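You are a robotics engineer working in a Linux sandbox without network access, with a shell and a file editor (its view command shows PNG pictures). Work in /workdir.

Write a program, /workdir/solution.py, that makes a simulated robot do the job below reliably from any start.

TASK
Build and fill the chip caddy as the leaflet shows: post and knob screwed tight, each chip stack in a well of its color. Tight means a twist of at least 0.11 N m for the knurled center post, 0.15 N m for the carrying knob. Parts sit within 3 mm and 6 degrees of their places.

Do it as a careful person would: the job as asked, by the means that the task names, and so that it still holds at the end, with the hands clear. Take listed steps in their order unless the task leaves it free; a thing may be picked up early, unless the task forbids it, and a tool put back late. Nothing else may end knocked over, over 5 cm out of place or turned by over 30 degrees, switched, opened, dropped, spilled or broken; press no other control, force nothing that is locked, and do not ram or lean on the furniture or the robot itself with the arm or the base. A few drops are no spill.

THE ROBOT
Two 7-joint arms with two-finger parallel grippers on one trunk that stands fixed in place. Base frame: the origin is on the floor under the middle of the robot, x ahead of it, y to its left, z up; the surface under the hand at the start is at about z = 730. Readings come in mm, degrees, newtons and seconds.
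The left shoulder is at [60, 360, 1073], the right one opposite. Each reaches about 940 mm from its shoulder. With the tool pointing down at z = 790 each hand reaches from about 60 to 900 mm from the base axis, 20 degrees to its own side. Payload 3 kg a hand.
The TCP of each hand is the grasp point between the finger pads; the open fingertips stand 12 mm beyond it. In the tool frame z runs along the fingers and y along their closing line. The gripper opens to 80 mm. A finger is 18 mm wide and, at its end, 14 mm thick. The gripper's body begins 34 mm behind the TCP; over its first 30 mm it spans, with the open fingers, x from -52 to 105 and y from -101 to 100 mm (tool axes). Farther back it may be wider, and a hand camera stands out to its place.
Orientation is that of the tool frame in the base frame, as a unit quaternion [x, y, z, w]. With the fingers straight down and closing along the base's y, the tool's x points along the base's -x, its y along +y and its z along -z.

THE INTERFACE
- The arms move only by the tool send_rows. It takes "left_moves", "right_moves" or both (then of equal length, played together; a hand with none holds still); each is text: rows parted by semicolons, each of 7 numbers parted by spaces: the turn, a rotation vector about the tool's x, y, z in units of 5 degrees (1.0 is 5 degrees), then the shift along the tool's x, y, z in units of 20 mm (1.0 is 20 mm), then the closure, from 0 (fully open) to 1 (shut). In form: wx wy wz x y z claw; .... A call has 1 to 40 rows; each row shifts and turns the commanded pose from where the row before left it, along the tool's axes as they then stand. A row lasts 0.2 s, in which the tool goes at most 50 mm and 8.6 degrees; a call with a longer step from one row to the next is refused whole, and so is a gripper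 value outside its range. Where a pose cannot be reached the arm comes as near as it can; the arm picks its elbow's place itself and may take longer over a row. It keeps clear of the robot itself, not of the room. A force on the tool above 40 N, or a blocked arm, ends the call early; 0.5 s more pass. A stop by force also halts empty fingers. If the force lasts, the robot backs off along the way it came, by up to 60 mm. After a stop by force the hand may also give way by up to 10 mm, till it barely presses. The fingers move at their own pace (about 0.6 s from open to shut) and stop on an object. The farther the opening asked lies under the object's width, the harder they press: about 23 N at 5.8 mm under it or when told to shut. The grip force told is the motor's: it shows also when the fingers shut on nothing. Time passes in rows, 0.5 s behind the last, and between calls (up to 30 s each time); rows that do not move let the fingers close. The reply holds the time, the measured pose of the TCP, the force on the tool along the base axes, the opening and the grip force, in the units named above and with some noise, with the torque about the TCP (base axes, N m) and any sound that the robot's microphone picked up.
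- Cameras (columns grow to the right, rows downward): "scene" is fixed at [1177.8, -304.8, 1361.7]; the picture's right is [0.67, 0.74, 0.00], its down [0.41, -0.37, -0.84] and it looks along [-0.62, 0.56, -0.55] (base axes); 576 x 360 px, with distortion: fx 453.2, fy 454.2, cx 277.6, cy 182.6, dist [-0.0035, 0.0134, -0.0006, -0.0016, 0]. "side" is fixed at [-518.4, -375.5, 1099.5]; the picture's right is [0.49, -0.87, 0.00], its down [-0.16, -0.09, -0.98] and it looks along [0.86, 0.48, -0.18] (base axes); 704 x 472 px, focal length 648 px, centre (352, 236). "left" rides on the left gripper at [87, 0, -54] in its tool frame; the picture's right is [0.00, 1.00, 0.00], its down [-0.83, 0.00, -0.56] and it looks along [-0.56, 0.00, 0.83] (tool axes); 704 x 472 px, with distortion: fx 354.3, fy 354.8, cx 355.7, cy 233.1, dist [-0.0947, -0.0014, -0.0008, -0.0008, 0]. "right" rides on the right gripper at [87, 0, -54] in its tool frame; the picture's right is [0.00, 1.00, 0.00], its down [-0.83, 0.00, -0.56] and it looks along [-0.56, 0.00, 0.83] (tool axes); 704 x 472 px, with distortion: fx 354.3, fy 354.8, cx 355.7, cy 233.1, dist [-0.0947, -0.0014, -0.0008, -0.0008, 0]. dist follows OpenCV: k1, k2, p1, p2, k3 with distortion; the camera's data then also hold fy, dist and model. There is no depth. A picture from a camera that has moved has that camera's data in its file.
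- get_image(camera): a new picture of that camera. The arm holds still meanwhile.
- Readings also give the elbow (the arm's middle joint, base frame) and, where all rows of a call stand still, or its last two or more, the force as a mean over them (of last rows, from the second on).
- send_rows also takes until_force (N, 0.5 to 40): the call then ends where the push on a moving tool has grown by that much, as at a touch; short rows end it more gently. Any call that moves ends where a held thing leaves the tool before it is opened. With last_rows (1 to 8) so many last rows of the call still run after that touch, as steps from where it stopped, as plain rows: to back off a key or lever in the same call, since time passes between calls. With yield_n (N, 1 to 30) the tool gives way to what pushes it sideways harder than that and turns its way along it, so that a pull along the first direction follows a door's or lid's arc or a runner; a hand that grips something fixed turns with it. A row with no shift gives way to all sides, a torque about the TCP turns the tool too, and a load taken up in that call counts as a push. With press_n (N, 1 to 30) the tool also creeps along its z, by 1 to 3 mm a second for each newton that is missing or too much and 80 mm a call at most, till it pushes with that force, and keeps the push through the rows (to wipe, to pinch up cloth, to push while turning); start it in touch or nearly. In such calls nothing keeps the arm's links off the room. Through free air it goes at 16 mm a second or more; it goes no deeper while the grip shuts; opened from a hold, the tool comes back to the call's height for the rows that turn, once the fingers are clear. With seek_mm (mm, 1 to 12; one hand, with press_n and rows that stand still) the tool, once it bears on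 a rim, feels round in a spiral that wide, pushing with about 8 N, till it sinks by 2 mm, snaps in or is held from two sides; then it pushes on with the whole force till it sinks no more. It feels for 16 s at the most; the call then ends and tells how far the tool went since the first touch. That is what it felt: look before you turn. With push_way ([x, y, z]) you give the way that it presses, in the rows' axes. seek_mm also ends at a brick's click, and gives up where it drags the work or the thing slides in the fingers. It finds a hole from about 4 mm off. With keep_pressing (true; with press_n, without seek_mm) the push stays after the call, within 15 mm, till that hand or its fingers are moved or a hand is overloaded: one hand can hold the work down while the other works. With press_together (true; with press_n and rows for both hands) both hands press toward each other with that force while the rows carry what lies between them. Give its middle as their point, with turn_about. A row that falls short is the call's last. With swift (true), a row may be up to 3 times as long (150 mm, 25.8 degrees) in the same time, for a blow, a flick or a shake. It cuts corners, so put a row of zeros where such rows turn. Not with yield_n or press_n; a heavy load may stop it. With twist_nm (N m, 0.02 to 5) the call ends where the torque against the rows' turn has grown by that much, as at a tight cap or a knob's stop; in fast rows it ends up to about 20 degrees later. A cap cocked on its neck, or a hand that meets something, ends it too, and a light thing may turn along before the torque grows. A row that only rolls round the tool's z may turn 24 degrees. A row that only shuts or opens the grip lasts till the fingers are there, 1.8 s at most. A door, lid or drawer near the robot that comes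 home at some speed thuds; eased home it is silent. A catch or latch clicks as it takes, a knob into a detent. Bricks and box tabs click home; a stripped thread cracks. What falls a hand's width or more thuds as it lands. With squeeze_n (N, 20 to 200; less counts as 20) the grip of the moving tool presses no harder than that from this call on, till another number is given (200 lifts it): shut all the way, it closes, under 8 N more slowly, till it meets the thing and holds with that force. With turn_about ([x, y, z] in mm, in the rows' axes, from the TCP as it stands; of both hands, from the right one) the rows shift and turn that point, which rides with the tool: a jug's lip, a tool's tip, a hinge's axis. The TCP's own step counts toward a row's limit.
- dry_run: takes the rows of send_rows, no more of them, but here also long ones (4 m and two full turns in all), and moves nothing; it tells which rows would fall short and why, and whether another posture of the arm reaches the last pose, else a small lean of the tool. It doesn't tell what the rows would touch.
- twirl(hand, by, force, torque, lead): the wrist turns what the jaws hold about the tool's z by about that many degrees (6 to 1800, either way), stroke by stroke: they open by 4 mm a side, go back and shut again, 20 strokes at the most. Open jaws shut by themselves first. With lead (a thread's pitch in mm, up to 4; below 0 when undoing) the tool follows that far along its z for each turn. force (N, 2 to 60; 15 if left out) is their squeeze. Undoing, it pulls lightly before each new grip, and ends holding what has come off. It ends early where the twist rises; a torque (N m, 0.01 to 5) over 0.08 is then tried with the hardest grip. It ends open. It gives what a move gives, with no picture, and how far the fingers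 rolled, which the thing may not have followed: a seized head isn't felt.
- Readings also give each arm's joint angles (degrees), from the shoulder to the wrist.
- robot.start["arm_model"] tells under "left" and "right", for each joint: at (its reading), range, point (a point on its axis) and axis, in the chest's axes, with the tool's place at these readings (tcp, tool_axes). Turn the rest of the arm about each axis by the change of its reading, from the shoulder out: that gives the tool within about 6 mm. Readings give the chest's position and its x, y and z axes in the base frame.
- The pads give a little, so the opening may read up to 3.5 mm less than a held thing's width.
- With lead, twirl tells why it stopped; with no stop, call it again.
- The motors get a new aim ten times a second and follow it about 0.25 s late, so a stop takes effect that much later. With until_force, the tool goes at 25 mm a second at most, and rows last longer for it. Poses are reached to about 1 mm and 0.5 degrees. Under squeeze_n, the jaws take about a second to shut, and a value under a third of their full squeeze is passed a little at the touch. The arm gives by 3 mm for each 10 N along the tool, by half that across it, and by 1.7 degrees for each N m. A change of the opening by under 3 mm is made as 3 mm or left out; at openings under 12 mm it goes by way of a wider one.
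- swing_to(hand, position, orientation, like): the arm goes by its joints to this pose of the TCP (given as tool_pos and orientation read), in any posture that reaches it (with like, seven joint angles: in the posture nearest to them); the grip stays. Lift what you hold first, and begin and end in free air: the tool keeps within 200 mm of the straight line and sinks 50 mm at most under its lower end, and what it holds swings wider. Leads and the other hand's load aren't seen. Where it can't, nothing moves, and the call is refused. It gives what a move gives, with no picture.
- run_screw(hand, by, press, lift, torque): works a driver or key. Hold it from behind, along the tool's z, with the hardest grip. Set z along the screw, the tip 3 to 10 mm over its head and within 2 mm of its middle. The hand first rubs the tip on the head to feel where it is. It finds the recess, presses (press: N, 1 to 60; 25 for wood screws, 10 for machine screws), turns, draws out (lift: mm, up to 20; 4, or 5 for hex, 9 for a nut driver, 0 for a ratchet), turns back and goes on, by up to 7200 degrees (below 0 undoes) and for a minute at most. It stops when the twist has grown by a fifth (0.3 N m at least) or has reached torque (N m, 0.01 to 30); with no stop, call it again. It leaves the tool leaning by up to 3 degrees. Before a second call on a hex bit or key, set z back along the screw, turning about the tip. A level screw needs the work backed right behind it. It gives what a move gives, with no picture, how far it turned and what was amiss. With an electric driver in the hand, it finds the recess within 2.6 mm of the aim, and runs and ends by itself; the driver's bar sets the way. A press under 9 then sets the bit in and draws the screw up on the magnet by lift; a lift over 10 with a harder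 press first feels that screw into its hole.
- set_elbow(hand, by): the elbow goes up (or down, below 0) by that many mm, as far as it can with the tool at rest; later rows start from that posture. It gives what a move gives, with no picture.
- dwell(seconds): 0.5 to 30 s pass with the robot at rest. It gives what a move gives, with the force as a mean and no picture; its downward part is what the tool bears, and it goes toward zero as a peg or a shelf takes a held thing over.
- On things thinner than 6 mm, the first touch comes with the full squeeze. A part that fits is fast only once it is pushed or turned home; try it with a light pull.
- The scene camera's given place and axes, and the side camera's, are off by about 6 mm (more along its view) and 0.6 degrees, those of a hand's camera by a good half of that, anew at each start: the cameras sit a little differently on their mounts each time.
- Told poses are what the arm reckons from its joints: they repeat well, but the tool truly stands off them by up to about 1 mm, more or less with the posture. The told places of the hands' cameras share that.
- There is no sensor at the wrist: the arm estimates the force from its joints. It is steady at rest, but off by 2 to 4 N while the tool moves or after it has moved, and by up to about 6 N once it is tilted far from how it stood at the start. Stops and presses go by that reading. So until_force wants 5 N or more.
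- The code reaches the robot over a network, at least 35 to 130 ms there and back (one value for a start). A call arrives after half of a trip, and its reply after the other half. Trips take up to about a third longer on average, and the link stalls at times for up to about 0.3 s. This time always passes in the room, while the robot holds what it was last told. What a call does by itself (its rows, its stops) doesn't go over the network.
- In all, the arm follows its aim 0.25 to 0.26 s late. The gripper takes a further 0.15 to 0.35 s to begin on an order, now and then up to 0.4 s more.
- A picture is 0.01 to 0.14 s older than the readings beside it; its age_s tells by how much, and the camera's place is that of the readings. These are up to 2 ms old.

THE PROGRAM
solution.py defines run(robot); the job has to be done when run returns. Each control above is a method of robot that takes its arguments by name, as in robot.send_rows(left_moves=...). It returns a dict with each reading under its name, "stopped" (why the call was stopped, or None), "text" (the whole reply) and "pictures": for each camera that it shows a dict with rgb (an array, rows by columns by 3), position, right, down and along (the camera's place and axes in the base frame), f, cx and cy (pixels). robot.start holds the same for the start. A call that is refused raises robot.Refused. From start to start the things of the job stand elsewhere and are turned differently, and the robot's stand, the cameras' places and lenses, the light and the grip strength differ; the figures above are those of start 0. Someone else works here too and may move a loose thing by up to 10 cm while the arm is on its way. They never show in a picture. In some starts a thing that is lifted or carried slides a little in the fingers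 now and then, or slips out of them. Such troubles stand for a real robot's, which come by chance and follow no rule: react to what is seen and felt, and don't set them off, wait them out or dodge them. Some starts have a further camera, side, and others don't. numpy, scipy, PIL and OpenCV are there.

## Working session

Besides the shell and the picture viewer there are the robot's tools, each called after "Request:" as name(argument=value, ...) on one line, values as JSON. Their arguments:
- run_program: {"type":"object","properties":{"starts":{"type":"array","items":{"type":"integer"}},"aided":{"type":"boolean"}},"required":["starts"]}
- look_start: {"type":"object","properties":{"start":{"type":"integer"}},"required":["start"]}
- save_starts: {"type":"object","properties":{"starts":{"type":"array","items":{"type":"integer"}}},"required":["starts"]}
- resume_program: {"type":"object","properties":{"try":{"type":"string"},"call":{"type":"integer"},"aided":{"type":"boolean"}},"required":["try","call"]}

Start 0 reads:
time: 0.0
left_tool_pos: [448.0, 341.7, 1088.2]
left_orientation: [0.001, 1.0, 0.0, 0.0]
left_ft_force: [0.0, 0.0, 0.0]
left_torque: [0.0, 0.0, 0.0]
left_grip_width: 80.0
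left_grip_force: 0.0
left_joint angles: [2.1, -29.0, 0.6, 145.0, 0.3, 64.0, 2.4]
left_elbow: [-21.0, 362.0, 1388.9]
right_tool_pos: [482.3, -52.6, 1016.4]
right_orientation: [0.0, 1.0, 0.0, 0.0]
right_ft_force: [0.0, 0.0, 0.0]
right_torque: [0.0, 0.0, 0.0]
right_grip_width: 80.0
right_grip_force: 0.1
right_joint angles: [32.1, -0.7, 4.0, 127.9, 0.0, 52.7, 36.0]
right_elbow: [122.9, -313.1, 1390.3]
chest position: [0.2, 0.1, 1073.1]
chest axes: [[1.0, -0.0004, 0.0], [0.0004, 1.0, 0.0], [0.0, 0.0, 1.0]]
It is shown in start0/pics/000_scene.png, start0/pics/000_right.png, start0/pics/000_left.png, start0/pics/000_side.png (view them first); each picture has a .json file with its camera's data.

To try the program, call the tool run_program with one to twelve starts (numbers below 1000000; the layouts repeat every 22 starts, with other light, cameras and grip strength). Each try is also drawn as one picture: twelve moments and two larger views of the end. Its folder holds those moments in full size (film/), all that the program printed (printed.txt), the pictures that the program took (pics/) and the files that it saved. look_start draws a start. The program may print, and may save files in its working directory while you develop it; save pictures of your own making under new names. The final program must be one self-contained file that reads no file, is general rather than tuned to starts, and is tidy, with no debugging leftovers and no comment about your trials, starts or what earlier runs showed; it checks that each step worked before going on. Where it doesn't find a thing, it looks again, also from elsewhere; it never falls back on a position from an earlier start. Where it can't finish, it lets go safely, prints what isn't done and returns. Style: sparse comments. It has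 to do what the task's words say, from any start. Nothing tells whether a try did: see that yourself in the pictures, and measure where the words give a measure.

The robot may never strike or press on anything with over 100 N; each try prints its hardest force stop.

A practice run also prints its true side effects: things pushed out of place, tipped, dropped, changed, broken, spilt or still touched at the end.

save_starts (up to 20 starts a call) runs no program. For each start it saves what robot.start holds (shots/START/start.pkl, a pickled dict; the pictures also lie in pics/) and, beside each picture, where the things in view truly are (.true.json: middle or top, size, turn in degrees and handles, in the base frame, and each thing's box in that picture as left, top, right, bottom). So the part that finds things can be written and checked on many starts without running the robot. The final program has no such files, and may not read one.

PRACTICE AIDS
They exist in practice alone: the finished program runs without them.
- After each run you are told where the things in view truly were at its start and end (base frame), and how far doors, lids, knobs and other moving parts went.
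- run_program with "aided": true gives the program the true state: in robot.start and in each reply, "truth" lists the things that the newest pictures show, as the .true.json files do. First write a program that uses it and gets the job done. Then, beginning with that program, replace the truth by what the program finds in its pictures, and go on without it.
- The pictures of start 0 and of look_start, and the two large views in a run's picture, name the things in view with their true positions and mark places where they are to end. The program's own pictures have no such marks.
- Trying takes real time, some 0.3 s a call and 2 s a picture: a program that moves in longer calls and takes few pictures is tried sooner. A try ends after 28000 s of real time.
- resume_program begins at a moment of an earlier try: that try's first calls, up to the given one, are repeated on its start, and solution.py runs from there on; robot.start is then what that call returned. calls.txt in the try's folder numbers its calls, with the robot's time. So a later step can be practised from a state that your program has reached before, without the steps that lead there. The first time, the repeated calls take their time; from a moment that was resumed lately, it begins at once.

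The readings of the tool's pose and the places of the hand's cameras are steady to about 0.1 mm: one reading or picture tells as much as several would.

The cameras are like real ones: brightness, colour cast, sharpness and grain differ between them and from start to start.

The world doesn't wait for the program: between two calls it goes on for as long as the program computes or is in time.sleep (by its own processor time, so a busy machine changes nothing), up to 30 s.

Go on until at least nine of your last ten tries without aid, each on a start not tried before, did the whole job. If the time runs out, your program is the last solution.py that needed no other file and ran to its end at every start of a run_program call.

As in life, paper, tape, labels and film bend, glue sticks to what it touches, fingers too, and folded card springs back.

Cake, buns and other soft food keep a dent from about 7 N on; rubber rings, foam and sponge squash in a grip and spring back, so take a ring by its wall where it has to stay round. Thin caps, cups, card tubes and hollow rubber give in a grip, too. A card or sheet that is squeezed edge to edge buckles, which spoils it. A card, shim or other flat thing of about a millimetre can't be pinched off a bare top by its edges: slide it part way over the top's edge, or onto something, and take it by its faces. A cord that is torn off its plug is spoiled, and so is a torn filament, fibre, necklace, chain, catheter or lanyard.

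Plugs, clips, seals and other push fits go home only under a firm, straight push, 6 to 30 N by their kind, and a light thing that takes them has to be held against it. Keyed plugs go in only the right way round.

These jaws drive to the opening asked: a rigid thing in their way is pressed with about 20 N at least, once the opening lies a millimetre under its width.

```bash
cd /workdir; ls -laR . | head -60; cat start0/pics/*.json; nproc; free -g; python3 -c "import cv2, scipy, numpy; print(cv2.__version__, scipy.__version__, numpy.__version__)"
```

```text
.:
total 16
drwxr-xr-x  4 agent agent 4096 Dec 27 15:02 .
drwxr-xr-x 22 root  root  4096 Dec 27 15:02 ..
drwxr-xr-x  2 agent agent 4096 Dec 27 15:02 pics
drwxr-xr-x  3 agent agent 4096 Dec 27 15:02 start0

./pics:
total 8
drwxr-xr-x 2 agent agent 4096 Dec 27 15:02 .
drwxr-xr-x 4 agent agent 4096 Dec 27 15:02 ..

./start0:
total 12
drwxr-xr-x 3 agent agent 4096 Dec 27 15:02 .
drwxr-xr-x 4 agent agent 4096 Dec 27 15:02 ..
drwxr-xr-x 2 agent agent 4096 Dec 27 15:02 pics

./start0/pics:
total 1816
drwxr-xr-x 2 agent agent   4096 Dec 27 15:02 .
drwxr-xr-x 3 agent agent   4096 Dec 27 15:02 ..
-rw-r--r-- 1 agent agent    276 Jan  1  1970 000_left.json
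-rw-r--r-- 1 agent agent 551094 Jan  1  1970 000_left.png
-rw-r--r-- 1 agent agent    275 Jan  1  1970 000_right.json
-rw-r--r-- 1 agent agent 488111 Jan  1  1970 000_right.png
-rw-r--r-- 1 agent agent    276 Jan  1  1970 000_scene.json
-rw-r--r-- 1 agent agent 301204 Jan  1  1970 000_scene.png
-rw-r--r-- 1 agent agent    197 Jan  1  1970 000_side.json
-rw-r--r-- 1 agent agent 484168 Jan  1  1970 000_side.png
{"position": [361.4, 341.4, 1141.3], "right": [0.0012, 1.0, -0.0007], "down": [0.8266, -0.0006, 0.5628], "along": [0.5628, -0.0012, -0.8266], "f": 354.3, "cx": 355.7, "cy": 233.1, "fy": 354.8, "dist": [-0.0947, -0.0014, -0.0008, -0.0008, 0], "model": "radial", "age_s": 0.033}{"position": [395.7, -52.5, 1070.2], "right": [-0.0002, 1.0, -0.0013], "down": [0.8266, 0.0008, 0.5629], "along": [0.5629, -0.0009, -0.8266], "f": 354.3, "cx": 355.7, "cy": 233.1, "fy": 354.8, "dist": [-0.0947, -0.0014, -0.0008, -0.0008, 0], "model": "radial", "age_s": 0.03}{"position": [1177.8, -304.8, 1361.7], "right": [0.6682, 0.744, 0.0], "down": [0.4072, -0.3657, -0.8369], "along": [-0.6227, 0.5592, -0.5473], "f": 453.2, "cx": 277.6, "cy": 182.6, "fy": 454.2, "dist": [-0.0035, 0.0134, -0.0006, -0.0016, 0], "model": "radial", "age_s": 0.016}{"position": [-518.4, -375.5, 1099.5], "right": [0.4858, -0.8741, 0.0], "down": [-0.159, -0.0884, -0.9833], "along": [0.8595, 0.4777, -0.1819], "f": 648.4, "cx": 352.0, "cy": 236.0, "age_s": 0.014}2
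               total        used        free      shared  buff/cache   available
Mem:               3           0           3           0           0           3
Swap:              0           0           0
4.12.0 1.16.1 2.3.5
```

View /workdir/start0/pics/000_scene.png

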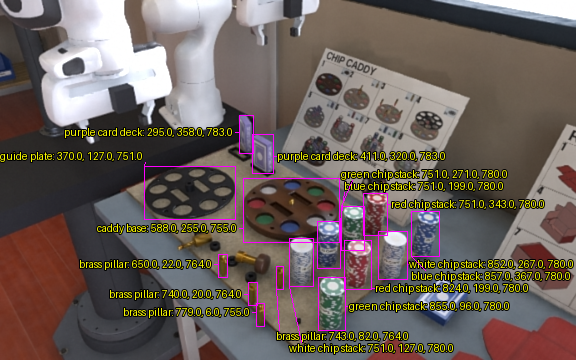

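View /workdir/start0/pics/000_right.png

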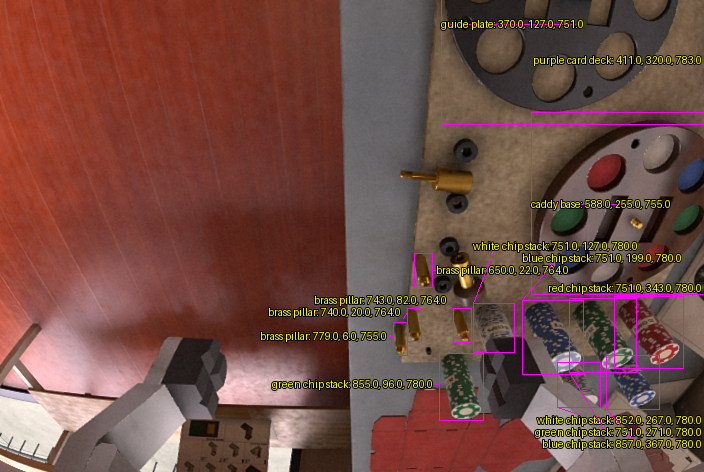

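View /workdir/start0/pics/000_left.png

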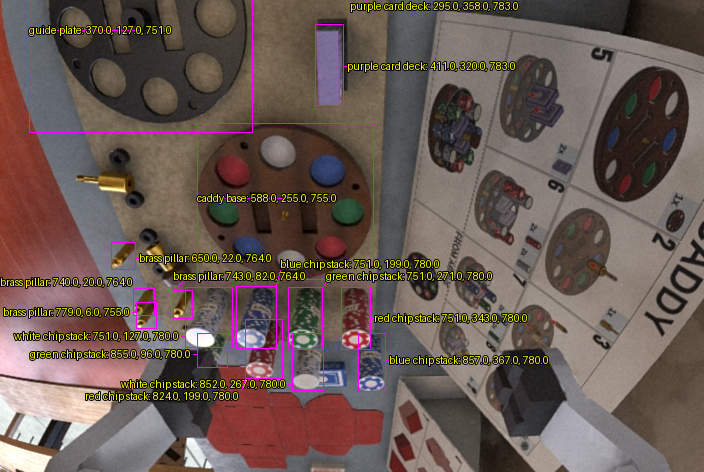

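View /workdir/start0/pics/000_side.png

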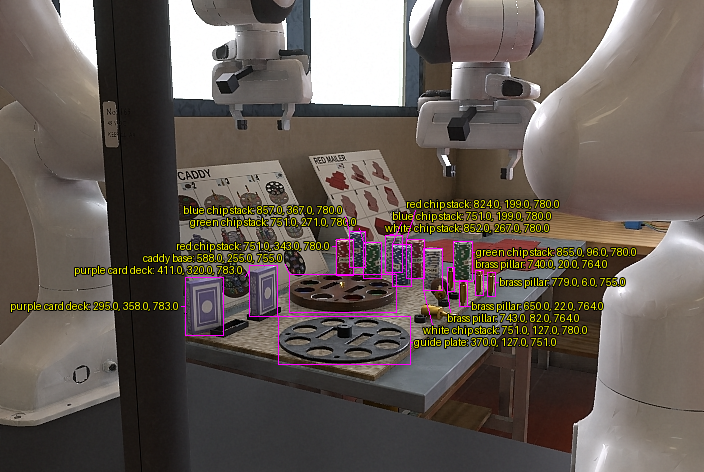

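Request:
save_starts(starts=[0,1,2,3,4,5,6,7,8,9,10])

```text
shots/0: start.pkl, pics/000_scene.true.json, pics/000_right.true.json, pics/000_left.true.json, pics/000_side.true.json
shots/1: start.pkl, pics/000_scene.true.json, pics/000_right.true.json, pics/000_left.true.json, pics/000_side.true.json
shots/2: start.pkl, pics/000_scene.true.json, pics/000_right.true.json, pics/000_left.true.json, pics/000_side.true.json
shots/3: start.pkl, pics/000_scene.true.json, pics/000_right.true.json, pics/000_left.true.json, pics/000_side.true.json
shots/4: start.pkl, pics/000_scene.true.json, pics/000_right.true.json, pics/000_left.true.json, pics/000_side.true.json
shots/5: start.pkl, pics/000_scene.true.json, pics/000_right.true.json, pics/000_left.true.json, pics/000_side.true.json
shots/6: start.pkl, pics/000_scene.true.json, pics/000_right.true.json, pics/000_left.true.json, pics/000_side.true.json
shots/7: start.pkl, pics/000_scene.true.json, pics/000_right.true.json, pics/000_left.true.json, pics/000_side.true.json
shots/8: start.pkl, pics/000_scene.true.json, pics/000_right.true.json, pics/000_left.true.json, pics/000_side.true.json
shots/9: start.pkl, pics/000_scene.true.json, pics/000_right.true.json, pics/000_left.true.json, pics/000_side.true.json
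shots/10: start.pkl, pics/000_scene.true.json, pics/000_right.true.json, pics/000_left.true.json, pics/000_side.true.json
```

```bash
cd /workdir; ls -R shots/0; for f in shots/0/pics/*.true.json; do echo $f; cat $f; echo; done | head -c 9000; python3 -c "
import pickle
s=pickle.load(open('shots/0/start.pkl','rb'))
for k,v in s.items():
    if k=='pictures':
        for c,p in v.items(): print(c,{a:(b if a!='rgb' else b.shape) for a,b in p.items()})
    else: print(k,v)
"
```

```text
shots/0:
pics
start.pkl

shots/0/pics:
000_left.json
000_left.png
000_left.true.json
000_right.json
000_right.png
000_right.true.json
000_scene.json
000_scene.png
000_scene.true.json
000_side.json
000_side.png
000_side.true.json
shots/0/pics/000_left.true.json
{"time_s": 0.0, "things": [{"name": "caddy base", "centre": [588.0, 255.0, 755.0], "size": [216.0, 216.0, 33.0], "yaw": 0.0, "tilt": 0, "foot_top_z": [739.0, 772.0], "box": [197, 123, 373, 279]}, {"name": "brass pillar", "centre": [779.0, 6.0, 755.0], "size": [14.0, 14.0, 51.0], "yaw": 14.0, "tilt": 0, "foot_top_z": [730.0, 781.0], "box": [136, 302, 156, 328]}, {"name": "brass pillar", "centre": [650.0, 22.0, 764.0], "size": [14.0, 14.0, 51.0], "yaw": 3.0, "tilt": 0, "foot_top_z": [739.0, 790.0], "box": [111, 242, 135, 269]}, {"name": "brass pillar", "centre": [740.0, 20.0, 764.0], "size": [14.0, 14.0, 51.0], "yaw": -178.0, "tilt": 0, "foot_top_z": [739.0, 790.0], "box": [133, 288, 154, 315]}, {"name": "brass pillar", "centre": [743.0, 82.0, 764.0], "size": [14.0, 14.0, 51.0], "yaw": 49.0, "tilt": 0, "foot_top_z": [739.0, 790.0], "box": [173, 290, 192, 318]}, {"name": "guide plate", "centre": [370.0, 127.0, 751.0], "size": [214.0, 214.0, 24.0], "yaw": 0.0, "tilt": 0, "foot_top_z": [739.0, 763.0], "box": [29, -69, 252, 132]}, {"name":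 "white chip stack", "centre": [852.0, 267.0, 780.0], "size": [39.0, 39.0, 83.0], "yaw": -54.0, "tilt": 0, "foot_top_z": [739.0, 822.0], "box": [292, 333, 323, 390]}, {"name": "red chip stack", "centre": [751.0, 343.0, 780.0], "size": [39.0, 39.0, 83.0], "yaw": 47.0, "tilt": 0, "foot_top_z": [739.0, 822.0], "box": [341, 287, 370, 349]}, {"name": "green chip stack", "centre": [855.0, 96.0, 780.0], "size": [39.0, 39.0, 83.0], "yaw": 84.0, "tilt": 0, "foot_top_z": [739.0, 822.0], "box": [197, 333, 227, 367]}, {"name": "blue chip stack", "centre": [751.0, 199.0, 780.0], "size": [39.0, 39.0, 83.0], "yaw": 141.0, "tilt": 0, "foot_top_z": [739.0, 822.0], "box": [236, 286, 276, 348]}, {"name": "white chip stack", "centre": [751.0, 127.0, 780.0], "size": [39.0, 39.0, 83.0], "yaw": -172.0, "tilt": 0, "foot_top_z": [739.0, 822.0], "box": [185, 287, 232, 347]}, {"name": "red chip stack", "centre": [824.0, 199.0, 780.0], "size": [39.0, 39.0, 83.0], "yaw": -125.0, "tilt": 0, "foot_top_z": [739.0, 822.0], "box": [245, 319, 282, 378]}, {"name": "green chip stack", "centre": [751.0, 271.0, 780.0], "size": [39.0, 39.0, 83.0], "yaw": -78.0, "tilt": 0, "foot_top_z": [739.0, 822.0], "box": [288, 287, 322, 349]}, {"name": "blue chip stack", "centre": [857.0, 367.0, 780.0], "size": [39.0, 39.0, 83.0], "yaw": -3.0, "tilt": 0, "foot_top_z": [739.0, 822.0], "box": [358, 333, 385, 391]}, {"name": "purple card deck", "centre": [295.0, 358.0, 783.0], "size": [58.0, 18.0, 89.0], "yaw": 157.0, "tilt": 0, "foot_top_z": [739.0, 828.0], "box": [350, -73, 382, -41]}, {"name": "purple card deck", "centre": [411.0, 320.0, 783.0], "size": [58.0, 18.0, 89.0], "yaw": 0.0, "tilt": 0, "foot_top_z": [739.0, 828.0], "box": [315, 24, 343, 105]}]}
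shots/0/pics/000_right.true.json
{"time_s": 0.0, "things": [{"name": "caddy base", "centre": [588.0, 255.0, 755.0], "size": [216.0, 216.0, 33.0], "yaw": 0.0, "tilt": 0, "foot_top_z": [739.0, 772.0], "box": [531, 112, 719, 294]}, {"name": "brass pillar", "centre": [779.0, 6.0, 755.0], "size": [14.0, 14.0, 51.0], "yaw": 14.0, "tilt": 0, "foot_top_z": [730.0, 781.0], "box": [393, 322, 407, 355]}, {"name": "brass pillar", "centre": [650.0, 22.0, 764.0], "size": [14.0, 14.0, 51.0], "yaw": 3.0, "tilt": 0, "foot_top_z": [739.0, 790.0], "box": [414, 253, 432, 287]}, {"name": "brass pillar", "centre": [740.0, 20.0, 764.0], "size": [14.0, 14.0, 51.0], "yaw": -178.0, "tilt": 0, "foot_top_z": [739.0, 790.0], "box": [407, 308, 421, 341]}, {"name": "brass pillar", "centre": [743.0, 82.0, 764.0], "size": [14.0, 14.0, 51.0], "yaw": 49.0, "tilt": 0, "foot_top_z": [739.0, 790.0], "box": [453, 308, 471, 342]}, {"name": "guide plate", "centre": [370.0, 127.0, 751.0], "size": [214.0, 214.0, 24.0], "yaw": 0.0, "tilt": 0, "foot_top_z": [739.0, 763.0], "box": [441, -70, 709, 124]}, {"name": "white chip stack", "centre": [852.0, 267.0, 780.0], "size": [39.0, 39.0, 83.0], "yaw": -54.0, "tilt": 0, "foot_top_z": [739.0, 822.0], "box": [557, 362, 600, 407]}, {"name": "red chip stack", "centre": [751.0, 343.0, 780.0], "size": [39.0, 39.0, 83.0], "yaw": 47.0, "tilt": 0, "foot_top_z": [739.0, 822.0], "box": [614, 296, 683, 368]}, {"name": "green chip stack", "centre": [855.0, 96.0, 780.0], "size": [39.0, 39.0, 83.0], "yaw": 84.0, "tilt": 0, "foot_top_z": [739.0, 822.0], "box": [439, 353, 483, 420]}, {"name": "blue chip stack", "centre": [751.0, 199.0, 780.0], "size": [39.0, 39.0, 83.0], "yaw": 141.0, "tilt": 0, "foot_top_z": [739.0, 822.0], "box": [522, 300, 583, 374]}, {"name": "white chip stack", "centre":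 [751.0, 127.0, 780.0], "size": [39.0, 39.0, 83.0], "yaw": -172.0, "tilt": 0, "foot_top_z": [739.0, 822.0], "box": [473, 303, 514, 352]}, {"name": "red chip stack", "centre": [824.0, 199.0, 780.0], "size": [39.0, 39.0, 83.0], "yaw": -125.0, "tilt": 0, "foot_top_z": [739.0, 822.0]}, {"name": "green chip stack", "centre": [751.0, 271.0, 780.0], "size": [39.0, 39.0, 83.0], "yaw": -78.0, "tilt": 0, "foot_top_z": [739.0, 822.0], "box": [569, 298, 636, 372]}, {"name": "blue chip stack", "centre": [857.0, 367.0, 780.0], "size": [39.0, 39.0, 83.0], "yaw": -3.0, "tilt": 0, "foot_top_z": [739.0, 822.0], "box": [606, 355, 659, 409]}, {"name": "purple card deck", "centre": [295.0, 358.0, 783.0], "size": [58.0, 18.0, 89.0], "yaw": 157.0, "tilt": 0, "foot_top_z": [739.0, 828.0]}, {"name": "purple card deck", "centre": [411.0, 320.0, 783.0], "size": [58.0, 18.0, 89.0], "yaw": 0.0, "tilt": 0, "foot_top_z": [739.0, 828.0], "box": [705, 24, 744, 101]}]}
shots/0/pics/000_scene.true.json
{"time_s": 0.0, "things": [{"name": "caddy base", "centre": [588.0, 255.0, 755.0], "size": [216.0, 216.0, 33.0], "yaw": 0.0, "tilt": 0, "foot_top_z": [739.0, 772.0], "box": [243, 178, 339, 242]}, {"name": "brass pillar", "centre": [779.0, 6.0, 755.0], "size": [14.0, 14.0, 51.0], "yaw": 14.0, "tilt": 0, "foot_top_z": [730.0, 781.0], "box": [256, 303, 264, 326]}, {"name": "brass pillar", "centre": [650.0, 22.0, 764.0], "size": [14.0, 14.0, 51.0], "yaw": 3.0, "tilt": 0, "foot_top_z": [739.0, 790.0], "box": [218, 254, 227, 277]}, {"name": "brass pillar", "centre": [740.0, 20.0, 764.0], "size": [14.0, 14.0, 51.0], "yaw": -178.0, "tilt": 0, "foot_top_z": [739.0, 790.0], "box": [248, 282, 257, 305]}, {"name": "brass pillar", "centre": [743.0, 82.0, 764.0], "size": [14.0, 14.0, 51.0], "yaw": 49.0, "tilt": 0, "foot_top_z":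 [739.0, 790.0], "box": [276, 266, 283, 289]}, {"name": "guide plate", "centre": [370.0, 127.0, 751.0], "size": [214.0, 214.0, 24.0], "yaw": 0.0, "tilt": 0, "foot_top_z": [739.0, 763.0], "box": [144, 166, 235, 219]}, {"name": "white chip stack", "centre": [852.0, 267.0, 780.0], "size": [39.0, 39.0, 83.0], "yaw": -54.0, "tilt": 0, "foot_top_z": [739.0, 822.0], "box": [378, 231, 407, 279]}, {"name": "red chip stack", "centre": [751.0, 343.0, 780.0], "size": [39.0, 39.0, 83.0], "yaw": 47.0, "tilt": 0, "foot_top_z": [739.0, 822.0], "box": [363, 193, 387, 235]}, {"name": "green chip stack", "centre": [855.0, 96.0, 780.0], "size": [39.0, 39.0, 83.0], "yaw": 84.0, "tilt": 0, "foot_top_z": [739.0, 822.0], "box": [318, 277, 345, 330]}, {"name": "blue chip stack", "centre": [751.0, 199.0, 780.0], "size": [39.0, 39.0, 83.0], "yaw": 141.0, "tilt": 0, "foot_top_z": [739.0, 822.0], "box": [317, 221, 340, 268]}, {"name": "white chip stack", "centre": [751.0, 127.0, 780.0], "size": [39.0, 39.0, 83.0], "yaw": -172.0, "tilt": 0, "foot_top_z": [739.0, 822.0], "box": [289, 238, 313, 286]}, {"name": "red chip stack", "centre": [824.0, 199.0, 780.0], "size": [39.0, 39.0, 83.0], "yaw": -125.0, "tilt": 0, "foot_top_z": [739.0, 822.0], "box": [344, 240, 371, 289]}, {"name": "green chip stack", "centre": [751.0, 271.0, 780.0], "size": [39.0, 39.0, 83.0], "yaw": -78.0, "tilt": 0, "foot_top_z": [739.0, 822.0], "box": [341, 206, 364, 250]}, {"name": "blue chip stack", "centre": [857.0, 367.0, 780.0], "size": [39.0, 39.0, 83.0], "yaw": -3.0, "tilt": 0, "foot_top_z": [739.0, 822.0], "box": [411, 211, 439, 256]}, {"name": "purple card deck", "centre": [295.0, 358.0, 783.0], "size": [58.0, 18.0, 89.0], "yaw": 157.0, "tilt": 0, "foot_top_z": [739.0, 828.0], "box": [239, 115, 253, 153]}, {"name": "purple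 card deck", "centre": [411.0, 320.0, 783.0], "size": [58.0, 18.0, 89.0], "yaw": 0.0, "tilt": 0, "foot_top_z": [739.0, 828.0], "box": [252, 134, 273, 173]}]}
shots/0/pics/000_side.true.json
{"time_s": 0.0, "things": [{"name": "caddy base", "centre": [588.0, 255.0, 755.0], "size": [216.0, 216.0, 33.0], "yaw": 0.0, "tilt": 0, "foot_top_z": [739.0, 772.0], "box": [289, 274, 396, 312]}, {"name": "brass pillar", "centre": [779.0, 6.0, 755.0], "size": [14.0, 14.0, 51.0], "yaw": 14.0, "tilt": 0, "foot_top_z": [730.0, 781.0], "box": [487, 272, 495, 296]}, {"name": "brass pillar", "centre": [650.0, 22.0, 764.0], "size": [14.0, 14.0, 51.0], "yaw": 3.0, "tilt": 0, "foot_top_z": [739.0, 790.0], "box": [459, 280, 467, 306]}, {"name": "brass pillar", "centre": [740.0, 20.0, 7stopped None
text time: 0.0
left_tool_pos: [448.0, 341.7, 1088.2]
left_orientation: [0.001, 1.0, 0.0, 0.0]
left_ft_force: [0.0, 0.0, 0.0]
left_torque: [0.0, 0.0, 0.0]
left_grip_width: 80.0
left_grip_force: 0.0
left_joint angles: [2.1, -29.0, 0.6, 145.0, 0.3, 64.0, 2.4]
left_elbow: [-21.0, 362.0, 1388.9]
right_tool_pos: [482.3, -52.6, 1016.4]
right_orientation: [0.0, 1.0, 0.0, 0.0]
right_ft_force: [0.0, 0.0, 0.0]
right_torque: [0.0, 0.0, 0.0]
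right_grip_width: 80.0
right_grip_force: 0.1
right_joint angles: [32.1, -0.7, 4.0, 127.9, 0.0, 52.7, 36.0]
right_elbow: [122.9, -313.1, 1390.3]
chest position: [0.2, 0.1, 1073.1]
chest axes: [[1.0, -0.0004, 0.0], [0.0004, 1.0, 0.0], [0.0, 0.0, 1.0]]
time 0.0
left_tool_pos [448.0, 341.7, 1088.2]
left_orientation [0.001, 1.0, 0.0, 0.0]
left_ft_force [0.0, 0.0, 0.0]
left_torque [0.0, 0.0, 0.0]
left_grip_width 80.0
left_grip_force 0.0
left_joint angles [2.1, -29.0, 0.6, 145.0, 0.3, 64.0, 2.4]
left_elbow [-21.0, 362.0, 1388.9]
right_tool_pos [482.3, -52.6, 1016.4]
right_orientation [0.0, 1.0, 0.0, 0.0]
right_ft_force [0.0, 0.0, 0.0]
right_torque [0.0, 0.0, 0.0]
right_grip_width 80.0
right_grip_force 0.1
right_joint angles [32.1, -0.7, 4.0, 127.9, 0.0, 52.7, 36.0]
right_elbow [122.9, -313.1, 1390.3]
chest position [0.2, 0.1, 1073.1]
chest axes [[1.0, -0.0004, 0.0], [0.0004, 1.0, 0.0], [0.0, 0.0, 1.0]]
scene {'position': array([1177.8, -304.8, 1361.7]), 'right': array([0.6682, 0.744 , 0.    ]), 'down': array([ 0.4072, -0.3657, -0.8369]), 'along': array([-0.6227,  0.5592, -0.5473]), 'f': 453.2, 'cx': 277.6, 'cy': 182.6, 'fy': 454.2, 'dist': array([-0.0035,  0.0134, -0.0006, -0.0016,  0.    ]), 'model': 'radial', 'age_s': 0.016, 'rgb': (360, 576, 3)}
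right {'position': array([ 395.7,  -52.5, 1070.2]), 'right': array([-2.0e-04,  1.0e+00, -1.3e-03]), 'down': array([8.266e-01, 8.000e-04, 5.629e-01]), 'along': array([ 0.5629, -0.0009, -0.8266]), 'f': 354.3, 'cx': 355.7, 'cy': 233.1, 'fy': 354.8, 'dist': array([-0.0947, -0.0014, -0.0008, -0.0008,  0.    ]), 'model': 'radial', 'age_s': 0.03, 'rgb': (472, 704, 3)}
left {'position': array([ 361.4,  341.4, 1141.3]), 'right': array([ 1.2e-03,  1.0e+00, -7.0e-04]), 'down': array([ 8.266e-01, -6.000e-04,  5.628e-01]), 'along': array([ 0.5628, -0.0012, -0.8266]), 'f': 354.3, 'cx': 355.7, 'cy': 233.1, 'fy': 354.8, 'dist': array([-0.0947, -0.0014, -0.0008, -0.0008,  0.    ]), 'model': 'radial', 'age_s': 0.033, 'rgb': (472, 704, 3)}
side {'position': array([-518.4, -375.5, 1099.5]), 'right': array([ 0.4858, -0.8741,  0.    ]), 'down': array([-0.159 , -0.0884, -0.9833]), 'along': array([ 0.8595,  0.4777, -0.1819]), 'f': 648.4, 'cx': 352.0, 'cy': 236.0, 'age_s': 0.014, 'rgb': (472, 704, 3)}
arm_model {'left': {'at': [2.06, -29.01, 0.58, 145.02, 0.31, 63.95, 2.4], 'range': [[-164.0, 164.0], [-99.0, 99.0], [-164.0, 164.0], [6.0, 174.0], [-164.0, 164.0], [-33.0, 179.0], [-209.0, 119.0]], 'point': [[60.0, 360.0, 0.0], [60.0, 360.0, 0.0], [-93.1, 365.5, 276.4], [-21.1, 362.1, 316.4], [359.8, 345.5, 222.1], [359.8, 345.5, 222.1], [447.8, 341.8, 115.1]], 'axis': [[0.0, 0.0, -1.0], [0.0359, 0.9994, 0.0], [0.4846, -0.0174, -0.8746], [0.0447, 0.999, 0.0049], [-0.8979, 0.038, 0.4386], [0.0423, 0.9991, 0.0001], [-0.0006, 0.0, 1.0]], 'slides': [False, False, False, False, False, False, False], 'tcp': [447.9, 341.8, 15.1], 'tool_axes': [[-1.0, 0.0005, -0.0006], [0.0005, 1.0, 0.0], [0.0006, 0.0, -1.0]]}, 'right': {'at': [32.11, -0.69, 3.98, 127.94, 0.01, 52.75, 36.03], 'range': [[-164.0, 164.0], [-99.0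, 99.0], [-164.0, 164.0], [6.0, 174.0], [-164.0, 164.0], [-33.0, 179.0], [-209.0, 119.0]], 'point': [[60.0, -360.0, 0.0], [60.0, -360.0, 0.0], [56.8, -362.0, 316.0], [123.5, -313.4, 317.0], [410.9, -104.1, 150.2], [410.9, -104.1, 150.2], [482.1, -52.3, 43.2]], 'axis': [[0.0, 0.0, 1.0], [-0.5316, 0.847, 0.0], [-0.0102, -0.0064, 0.9999], [-0.589, 0.8081, -0.0008], [0.6436, 0.4685, -0.6053], [-0.5889, 0.8082, -0.0007], [0.0004, -0.0005, -1.0]], 'slides': [False, False, False, False, False, False, False], 'tcp': [482.1, -52.4, -56.8], 'tool_axes': [[-1.0, -0.001, -0.0004], [-0.001, 1.0, -0.0005], [0.0004, -0.0005, -1.0]]}}
```

Request:
save_starts(starts=[11,12,13,14,15,16,17,18,19,20,21])

```text
shots/11: start.pkl, pics/000_scene.true.json, pics/000_right.true.json, pics/000_left.true.json, pics/000_side.true.json
shots/12: start.pkl, pics/000_scene.true.json, pics/000_right.true.json, pics/000_left.true.json, pics/000_side.true.json
shots/13: start.pkl, pics/000_scene.true.json, pics/000_right.true.json, pics/000_left.true.json, pics/000_side.true.json
shots/14: start.pkl, pics/000_scene.true.json, pics/000_right.true.json, pics/000_left.true.json, pics/000_side.true.json
shots/15: start.pkl, pics/000_scene.true.json, pics/000_right.true.json, pics/000_left.true.json, pics/000_side.true.json
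shots/16: start.pkl, pics/000_scene.true.json, pics/000_right.true.json, pics/000_left.true.json, pics/000_side.true.json
shots/17: start.pkl, pics/000_scene.true.json, pics/000_right.true.json, pics/000_left.true.json, pics/000_side.true.json
shots/18: start.pkl, pics/000_scene.true.json, pics/000_right.true.json, pics/000_left.true.json, pics/000_side.true.json
shots/19: start.pkl, pics/000_scene.true.json, pics/000_right.true.json, pics/000_left.true.json, pics/000_side.true.json
shots/20: start.pkl, pics/000_scene.true.json, pics/000_right.true.json, pics/000_left.true.json, pics/000_side.true.json
shots/21: start.pkl, pics/000_scene.true.json, pics/000_right.true.json, pics/000_left.true.json, pics/000_side.true.json
```

```bash
cd /workdir; mkdir -p v; python3 -c "
from PIL import Image
for c in ['scene','left','right','side']:
    im=Image.open(f'shots/0/pics/000_{c}.png'); im.resize((im.width*2,im.height*2),Image.LANCZOS).save(f'v/s0_{c}.png')
"
```

```text
(no output)
```

View /workdir/v/s0_left.png

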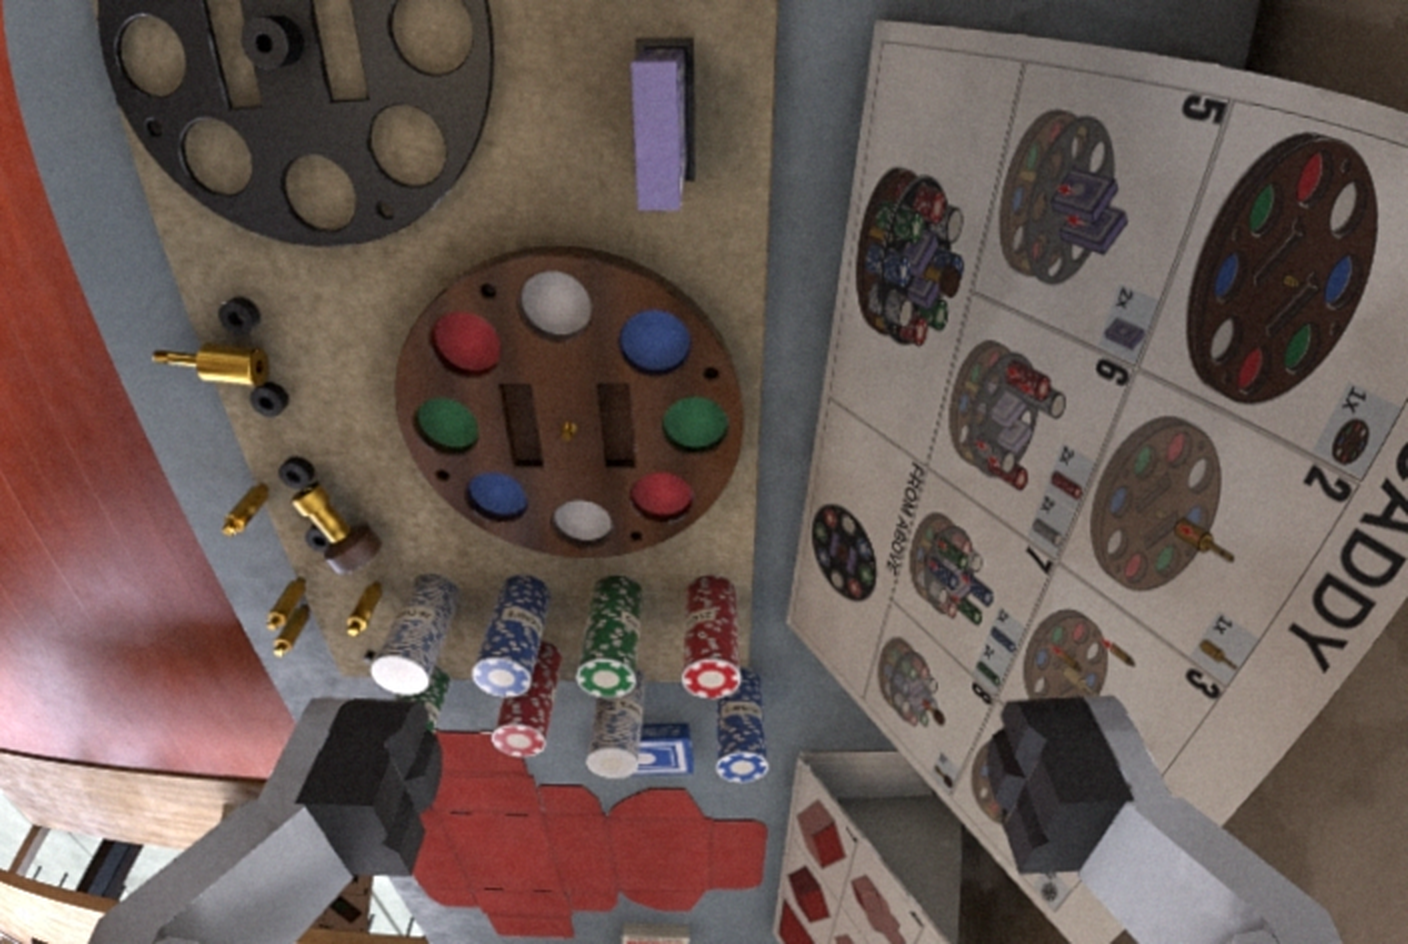

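View /workdir/v/s0_scene.png

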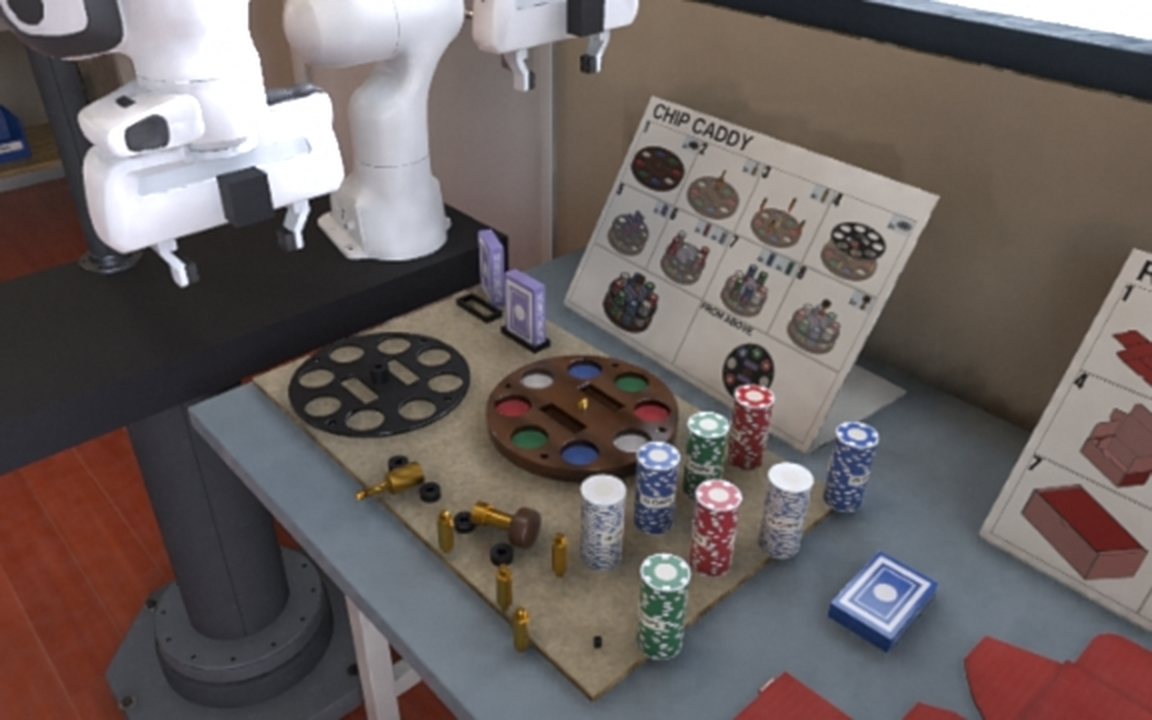

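```bash
cd /workdir; python3 -c "
from PIL import Image, ImageDraw
for k,rng in enumerate([range(0,6),range(6,12),range(12,18),range(18,22)]):
    W=Image.new('RGB',(576*3,360*2))
    for i,s in enumerate(rng):
        im=Image.open(f'shots/{s}/pics/000_scene.png').convert('RGB'); ImageDraw.Draw(im).text((5,5),str(s),fill=(255,255,0))
        W.paste(im,((i%3)*576,(i//3)*360))
    W.save(f'v/scenes{k}.png')
"
python3 - <<'E'
import json,glob,pickle
for s in range(22):
    st=pickle.load(open(f'/workdir/shots/{s}/start.pkl','rb'))
    th={}
    for f in glob.glob(f'/workdir/shots/{s}/pics/*.true.json'):
        for t in json.load(open(f))['things']:
            th[(t['name'],tuple(t['centre']))]=t
    print('---',s,st['left_tool_pos'],st['right_tool_pos'],st['chest position'],list(st['pictures']))
    names=sorted(set(k[0] for k in th))
    print('; '.join(n+': '+' '.join(f"{[int(x) for x in t['centre']]}" + (f"y{t['yaw']:.0f}" if 'chip' not in n and 'pillar' not in n else '')+(f"T{t['tilt']}" if t['tilt'] else '') for k,t in th.items() if k[0]==n) for n in names))
E
```

```text
--- 0 [448.0, 341.7, 1088.2] [482.3, -52.6, 1016.4] [0.2, 0.1, 1073.1] ['scene', 'right', 'left', 'side']
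blue chip stack: [751, 199, 780] [857, 367, 780]; brass pillar: [779, 6, 755] [650, 22, 764] [740, 20, 764] [743, 82, 764]; caddy base: [588, 255, 755]y0; green chip stack: [855, 96, 780] [751, 271, 780]; guide plate: [370, 127, 751]y0; purple card deck: [295, 358, 783]y157 [411, 320, 783]y0; red chip stack: [751, 343, 780] [824, 199, 780]; white chip stack: [852, 267, 780] [751, 127, 780]
--- 1 [551.4, 275.0, 1011.9] [478.7, -78.3, 1010.4] [0.2, -0.2, 1073.0] ['scene', 'right', 'left', 'side']
blue chip stack: [751, 149, 780] [824, 293, 780]; brass pillar: [676, -31, 764] [540, -23, 764] [673, 7, 764] [717, -30, 746]T90; caddy base: [588, 205, 755]y0; green chip stack: [843, 81, 780] [751, 221, 780]; guide plate: [370, 77, 751]y0; purple card deck: [313, 270, 783]y0 [333, 222, 783]y-39; red chip stack: [751, 293, 780] [824, 149, 780]; white chip stack: [824, 221, 780] [751, 77, 780]
--- 2 [541.8, 286.9, 986.9] [485.3, -200.9, 1026.0] [-0.1, -0.0, 1072.8] ['scene', 'right', 'left', 'side']
blue chip stack: [751, 99, 780] [824, 243, 780]; brass pillar: [518, -45, 766] [698, -114, 737]T90 [692, -45, 766] [601, -54, 764]; caddy base: [588, 155, 755]y0; green chip stack: [852, 16, 780] [751, 171, 780]; guide plate: [370, 27, 751]y0; purple card deck: [313, 220, 783]y0 [411, 220, 783]y0; red chip stack: [751, 243, 780] [850, 93, 780]; white chip stack: [824, 171, 780] [608, -150, 749]T91
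--- 3 [550.9, 413.3, 1061.9] [674.2, -142.0, 983.5] [-0.1, -0.1, 1072.9] ['scene', 'right', 'left', 'side']
blue chip stack: [754, 142, 780] [850, 302, 780]; brass pillar: [519, 1, 766] [799, 74, 764] [628, -75, 737]T90 [713, 27, 764]; caddy base: [591, 200, 755]y-1; green chip stack: [846, 63, 780] [754, 214, 780]; guide plate: [372, 75, 751]y-1; purple card deck: [300, 319, 783]y126 [415, 267, 783]y-1; red chip stack: [755, 286, 780] [827, 141, 780]; white chip stack: [859, 210, 780] [762, -104, 749]T91
--- 4 [485.6, 262.9, 1001.1] [479.9, -70.2, 1009.9] [0.1, 0.1, 1072.9] ['scene', 'right', 'left', 'side']
blue chip stack: [746, 141, 780] [828, 304, 780]; brass pillar: [545, -42, 764] [691, -59, 739]T99 [863, -1, 755] [581, 24, 764]; caddy base: [583, 196, 755]y0; green chip stack: [796, 56, 780] [746, 213, 780]; guide plate: [366, 66, 751]y0; purple card deck: [307, 258, 783]y0 [405, 259, 783]y0; red chip stack: [745, 285, 780] [917, 132, 750]T90; white chip stack: [819, 214, 780] [746, -6, 780]
--- 5 [452.0, 366.9, 1069.8] [480.9, -64.2, 1017.6] [0.0, -0.1, 1073.2] ['scene', 'right', 'left', 'side']
blue chip stack: [756, 247, 780] [828, 392, 780]; brass pillar: [519, 82, 764] [618, 69, 764] [671, 66, 746]T90 [711, 85, 764]; caddy base: [592, 302, 755]y0; green chip stack: [829, 176, 780] [755, 319, 780]; guide plate: [375, 173, 751]y0; purple card deck: [280, 391, 783]y-136 [415, 366, 783]y0; red chip stack: [755, 391, 780] [857, 235, 780]; white chip stack: [828, 320, 780] [756, 175, 780]
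--- 6 [483.7, 286.7, 1074.3] [668.7, -204.1, 1032.1] [-0.1, 0.1, 1073.0] ['scene', 'right', 'left', 'side']
blue chip stack: [751, 149, 780] [857, 316, 780]; brass pillar: [598, -61, 737]T90 [767, -43, 755] [657, -62, 737]T90 [546, -25, 764]; caddy base: [588, 205, 755]y0; green chip stack: [824, 77, 780] [751, 221, 780]; guide plate: [370, 77, 751]y0; purple card deck: [329, 224, 783]y2 [411, 270, 783]y0; red chip stack: [751, 293, 780] [851, 137, 780]; white chip stack: [817, 231, 780] [751, 77, 780]
--- 7 [470.5, 266.1, 1030.0] [571.1, -124.3, 990.4] [0.1, 0.0, 1073.0] ['scene', 'right', 'left', 'side']
blue chip stack: [751, 149, 780] [854, 292, 780]; brass pillar: [560, -26, 764] [609, -9, 764] [522, -31, 764] [553, 11, 764]; caddy base: [588, 205, 755]y0; green chip stack: [824, 77, 780] [751, 221, 780]; guide plate: [370, 77, 751]y0; purple card deck: [361, 224, 783]y148 [287, 312, 783]y-174; red chip stack: [751, 293, 780] [824, 149, 780]; white chip stack: [824, 221, 780] [751, 77, 780]
--- 8 [463.2, 399.3, 986.1] [675.6, -174.4, 1066.9] [0.0, 0.0, 1073.0] ['scene', 'right', 'left', 'side']
blue chip stack: [757, 199, 780] [831, 342, 780]; brass pillar: [652, 28, 764] [560, 61, 764] [520, -10, 737]T90 [676, 82, 764]; caddy base: [594, 256, 755]y0; green chip stack: [830, 116, 780] [757, 271, 780]; guide plate: [376, 129, 751]y0; purple card deck: [286, 347, 783]y28 [417, 321, 783]y0; red chip stack: [758, 343, 780] [843, 184, 780]; white chip stack: [816, 277, 780] [757, 127, 780]
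--- 9 [458.2, 385.2, 1078.0] [636.8, -139.7, 1069.0] [-0.1, 0.1, 1073.0] ['scene', 'right', 'left', 'side']
blue chip stack: [751, 199, 780] [918, 365, 749]T90; brass pillar: [615, -11, 737]T90 [564, 90, 764] [721, 21, 764] [677, 85, 764]; caddy base: [588, 255, 755]y0; green chip stack: [824, 127, 780] [751, 271, 780]; guide plate: [370, 127, 751]y0; purple card deck: [313, 320, 783]y0 [411, 320, 783]y0; red chip stack: [751, 343, 780] [824, 199, 780]; white chip stack: [824, 271, 780] [751, 127, 780]
--- 10 [449.5, 311.8, 1042.0] [506.1, -97.9, 1066.2] [0.1, -0.0, 1073.1] ['scene', 'right', 'left', 'side']
blue chip stack: [751, 149, 780] [824, 293, 780]; brass pillar: [713, 20, 764] [607, 33, 764] [638, -62, 737]T90 [508, -44, 755]; caddy base: [588, 205, 755]y0; green chip stack: [824, 77, 780] [751, 221, 780]; guide plate: [370, 77, 751]y0; purple card deck: [362, 229, 783]y13 [411, 270, 783]y0; red chip stack: [751, 293, 780] [849, 159, 780]; white chip stack: [824, 221, 780] [751, 77, 780]
--- 11 [484.4, 315.3, 1061.7] [535.5, -133.9, 1015.6] [0.1, -0.1, 1073.1] ['scene', 'right', 'left', 'side']
blue chip stack: [751, 149, 780] [925, 313, 749]T90; brass pillar: [535, 17, 764] [651, -61, 737]T90 [584, -12, 764] [727, 26, 764]; caddy base: [588, 205, 755]y0; green chip stack: [839, 71, 780] [751, 221, 780]; guide plate: [370, 77, 751]y0; purple card deck: [313, 270, 783]y0 [411, 270, 783]y0; red chip stack: [751, 293, 780] [824, 149, 780]; white chip stack: [824, 221, 780] [751, 77, 780]
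--- 12 [511.1, 348.9, 1042.0] [512.5, -135.6, 1033.4] [-0.0, -0.1, 1073.0] ['scene', 'right', 'left', 'side']
blue chip stack: [751, 149, 780] [824, 293, 780]; brass pillar: [773, -61, 737]T90 [505, -61, 737]T90 [634, 26, 764] [621, -68, 737]T90; caddy base: [588, 205, 755]y0; green chip stack: [824, 77, 780] [751, 221, 780]; guide plate: [370, 77, 751]y0; purple card deck: [317, 317, 783]y2 [411, 270, 783]y0; red chip stack: [832, -27, 780] [824, 149, 780]; white chip stack: [824, 221, 780] [751, 77, 780]
--- 13 [512.7, 363.2, 1074.5] [633.4, -149.9, 1035.3] [-0.2, -0.1, 1073.0] ['scene', 'right', 'left', 'side']
blue chip stack: [751, 149, 780] [824, 293, 780]; brass pillar: [604, -42, 755] [635, 38, 764] [688, -44, 755] [593, 46, 746]T90; caddy base: [588, 205, 755]y0; green chip stack: [824, 77, 780] [751, 221, 780]; guide plate: [370, 77, 751]y0; purple card deck: [313, 270, 783]y0 [312, 229, 783]y13; red chip stack: [751, 293, 780] [851, 150, 780]; white chip stack: [824, 221, 780] [751, 77, 780]
--- 14 [429.5, 301.0, 1050.8] [521.2, -95.0, 1045.8] [0.0, -0.0, 1073.0] ['scene', 'right', 'left', 'side']
blue chip stack: [751, 149, 780] [808, 363, 773]T45; brass pillar: [353, 219, 764] [406, 206, 764] [583, -44, 755] [843, -20, 764]; caddy base: [588, 205, 755]y0; green chip stack: [745, 8, 780] [776, 219, 780]; guide plate: [370, 77, 751]y0; purple card deck: [313, 270, 783]y0 [305, 323, 783]y75; red chip stack: [811, 88, 780] [824, 149, 780]; white chip stack: [915, 224, 761]T71 [751, 77, 780]
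--- 15 [427.4, 293.3, 1024.7] [597.6, -211.5, 1044.3] [0.0, 0.1, 1073.1] ['scene', 'right', 'left', 'side']
blue chip stack: [752, 139, 780] [857, 382, 749]T90; brass pillar: [536, -65, 737]T90 [604, -5, 764] [805, 2, 764] [781, -43, 764]; caddy base: [590, 199, 755]y-1; green chip stack: [690, -107, 749]T90 [753, 211, 780]; guide plate: [369, 76, 751]y-1; purple card deck: [317, 270, 783]y-1 [279, 385, 739]y-169T90; red chip stack: [755, 283, 780] [825, 137, 780]; white chip stack: [847, 211, 780] [750, 67, 780]
--- 16 [487.2, 383.5, 1083.6] [478.4, -79.3, 1061.4] [-0.1, -0.1, 1073.2] ['scene', 'right', 'left', 'side']
blue chip stack: [751, 249, 780] [847, 385, 780]; brass pillar: [533, 131, 764] [750, 108, 764] [747, 38, 737]T90 [540, 75, 764]; caddy base: [588, 305, 755]y0; green chip stack: [824, 177, 780] [751, 321, 780]; guide plate: [370, 177, 751]y0; purple card deck: [347, 402, 783]y178 [411, 370, 783]y0; red chip stack: [751, 393, 780] [824, 249, 780]; white chip stack: [824, 321, 780] [751, 177, 780]
--- 17 [498.2, 365.9, 1068.2] [479.4, -74.6, 1024.8] [0.0, -0.1, 1073.0] ['scene', 'right', 'left', 'side']
blue chip stack: [751, 199, 780] [927, 376, 749]T90; brass pillar: [733, 46, 764] [504, 86, 764] [654, 28, 764] [688, -15, 737]T90; caddy base: [588, 255, 755]y0; green chip stack: [824, 127, 780] [751, 271, 780]; guide plate: [370, 127, 751]y0; purple card deck: [308, 402, 745]y-45T95 [370, 283, 783]y5; red chip stack: [751, 343, 780] [824, 199, 780]; white chip stack: [824, 271, 780] [751, 127, 780]
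--- 18 [566.9, 315.0, 1017.2] [524.7, -164.2, 1003.3] [-0.1, -0.1, 1072.9] ['scene', 'right', 'left', 'side']
blue chip stack: [731, -63, 780] [841, 267, 780]; brass pillar: [345, 157, 764] [525, -111, 737]T90 [847, -46, 764] [807, -112, 737]T90; caddy base: [588, 155, 755]y0; green chip stack: [824, 27, 780] [675, -149, 749]T90; guide plate: [370, 27, 751]y0; purple card deck: [315, 288, 781]y-85T18 [411, 220, 783]y0; red chip stack: [751, 243, 780] [842, 113, 780]; white chip stack: [824, 171, 780] [767, 74, 780]
--- 19 [563.9, 315.9, 1017.2] [537.0, -163.1, 1064.3] [-0.1, -0.0, 1073.1] ['scene', 'right', 'left', 'side']
blue chip stack: [635, -102, 749]T90 [836, 321, 780]; brass pillar: [553, -21, 764] [606, 37, 764] [835, 196, 764] [699, -67, 737]T90; caddy base: [588, 205, 755]y0; green chip stack: [839, 87, 780] [751, 221, 780]; guide plate: [370, 77, 751]y0; purple card deck: [319, 348, 745]y-66T93 [288, 221, 783]y152; red chip stack: [767, 309, 780] [824, 149, 780]; white chip stack: [842, 251, 780] [751, 77, 780]
--- 20 [386.7, 370.9, 991.2] [525.5, -19.7, 980.8] [0.1, -0.1, 1072.9] ['scene', 'right', 'left', 'side']
blue chip stack: [751, 249, 780] [847, 403, 780]; brass pillar: [653, 79, 764] [619, 82, 764] [679, 132, 764] [507, 56, 755]; caddy base: [588, 305, 755]y0; green chip stack: [824, 177, 780] [818, 326, 780]; guide plate: [370, 177, 751]y0; purple card deck: [313, 370, 783]y0 [411, 370, 783]y0; red chip stack: [751, 393, 780] [824, 249, 780]; white chip stack: [747, 1, 749]T91 [751, 177, 780]
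--- 21 [535.7, 407.7, 991.3] [623.5, -200.2, 1004.6] [-0.1, -0.1, 1073.1] ['scene', 'right', 'left', 'side']
blue chip stack: [751, 149, 780] [930, 308, 749]T90; brass pillar: [567, -29, 764] [736, -26, 764] [684, 32, 764] [597, -22, 746]T90; caddy base: [588, 205, 755]y0; green chip stack: [848, 81, 780] [751, 221, 780]; guide plate: [370, 77, 751]y0; purple card deck: [313, 270, 783]y0 [411, 270, 783]y0; red chip stack: [795, 279, 780] [824, 149, 780]; white chip stack: [824, 221, 780] [789, -106, 749]T90
```

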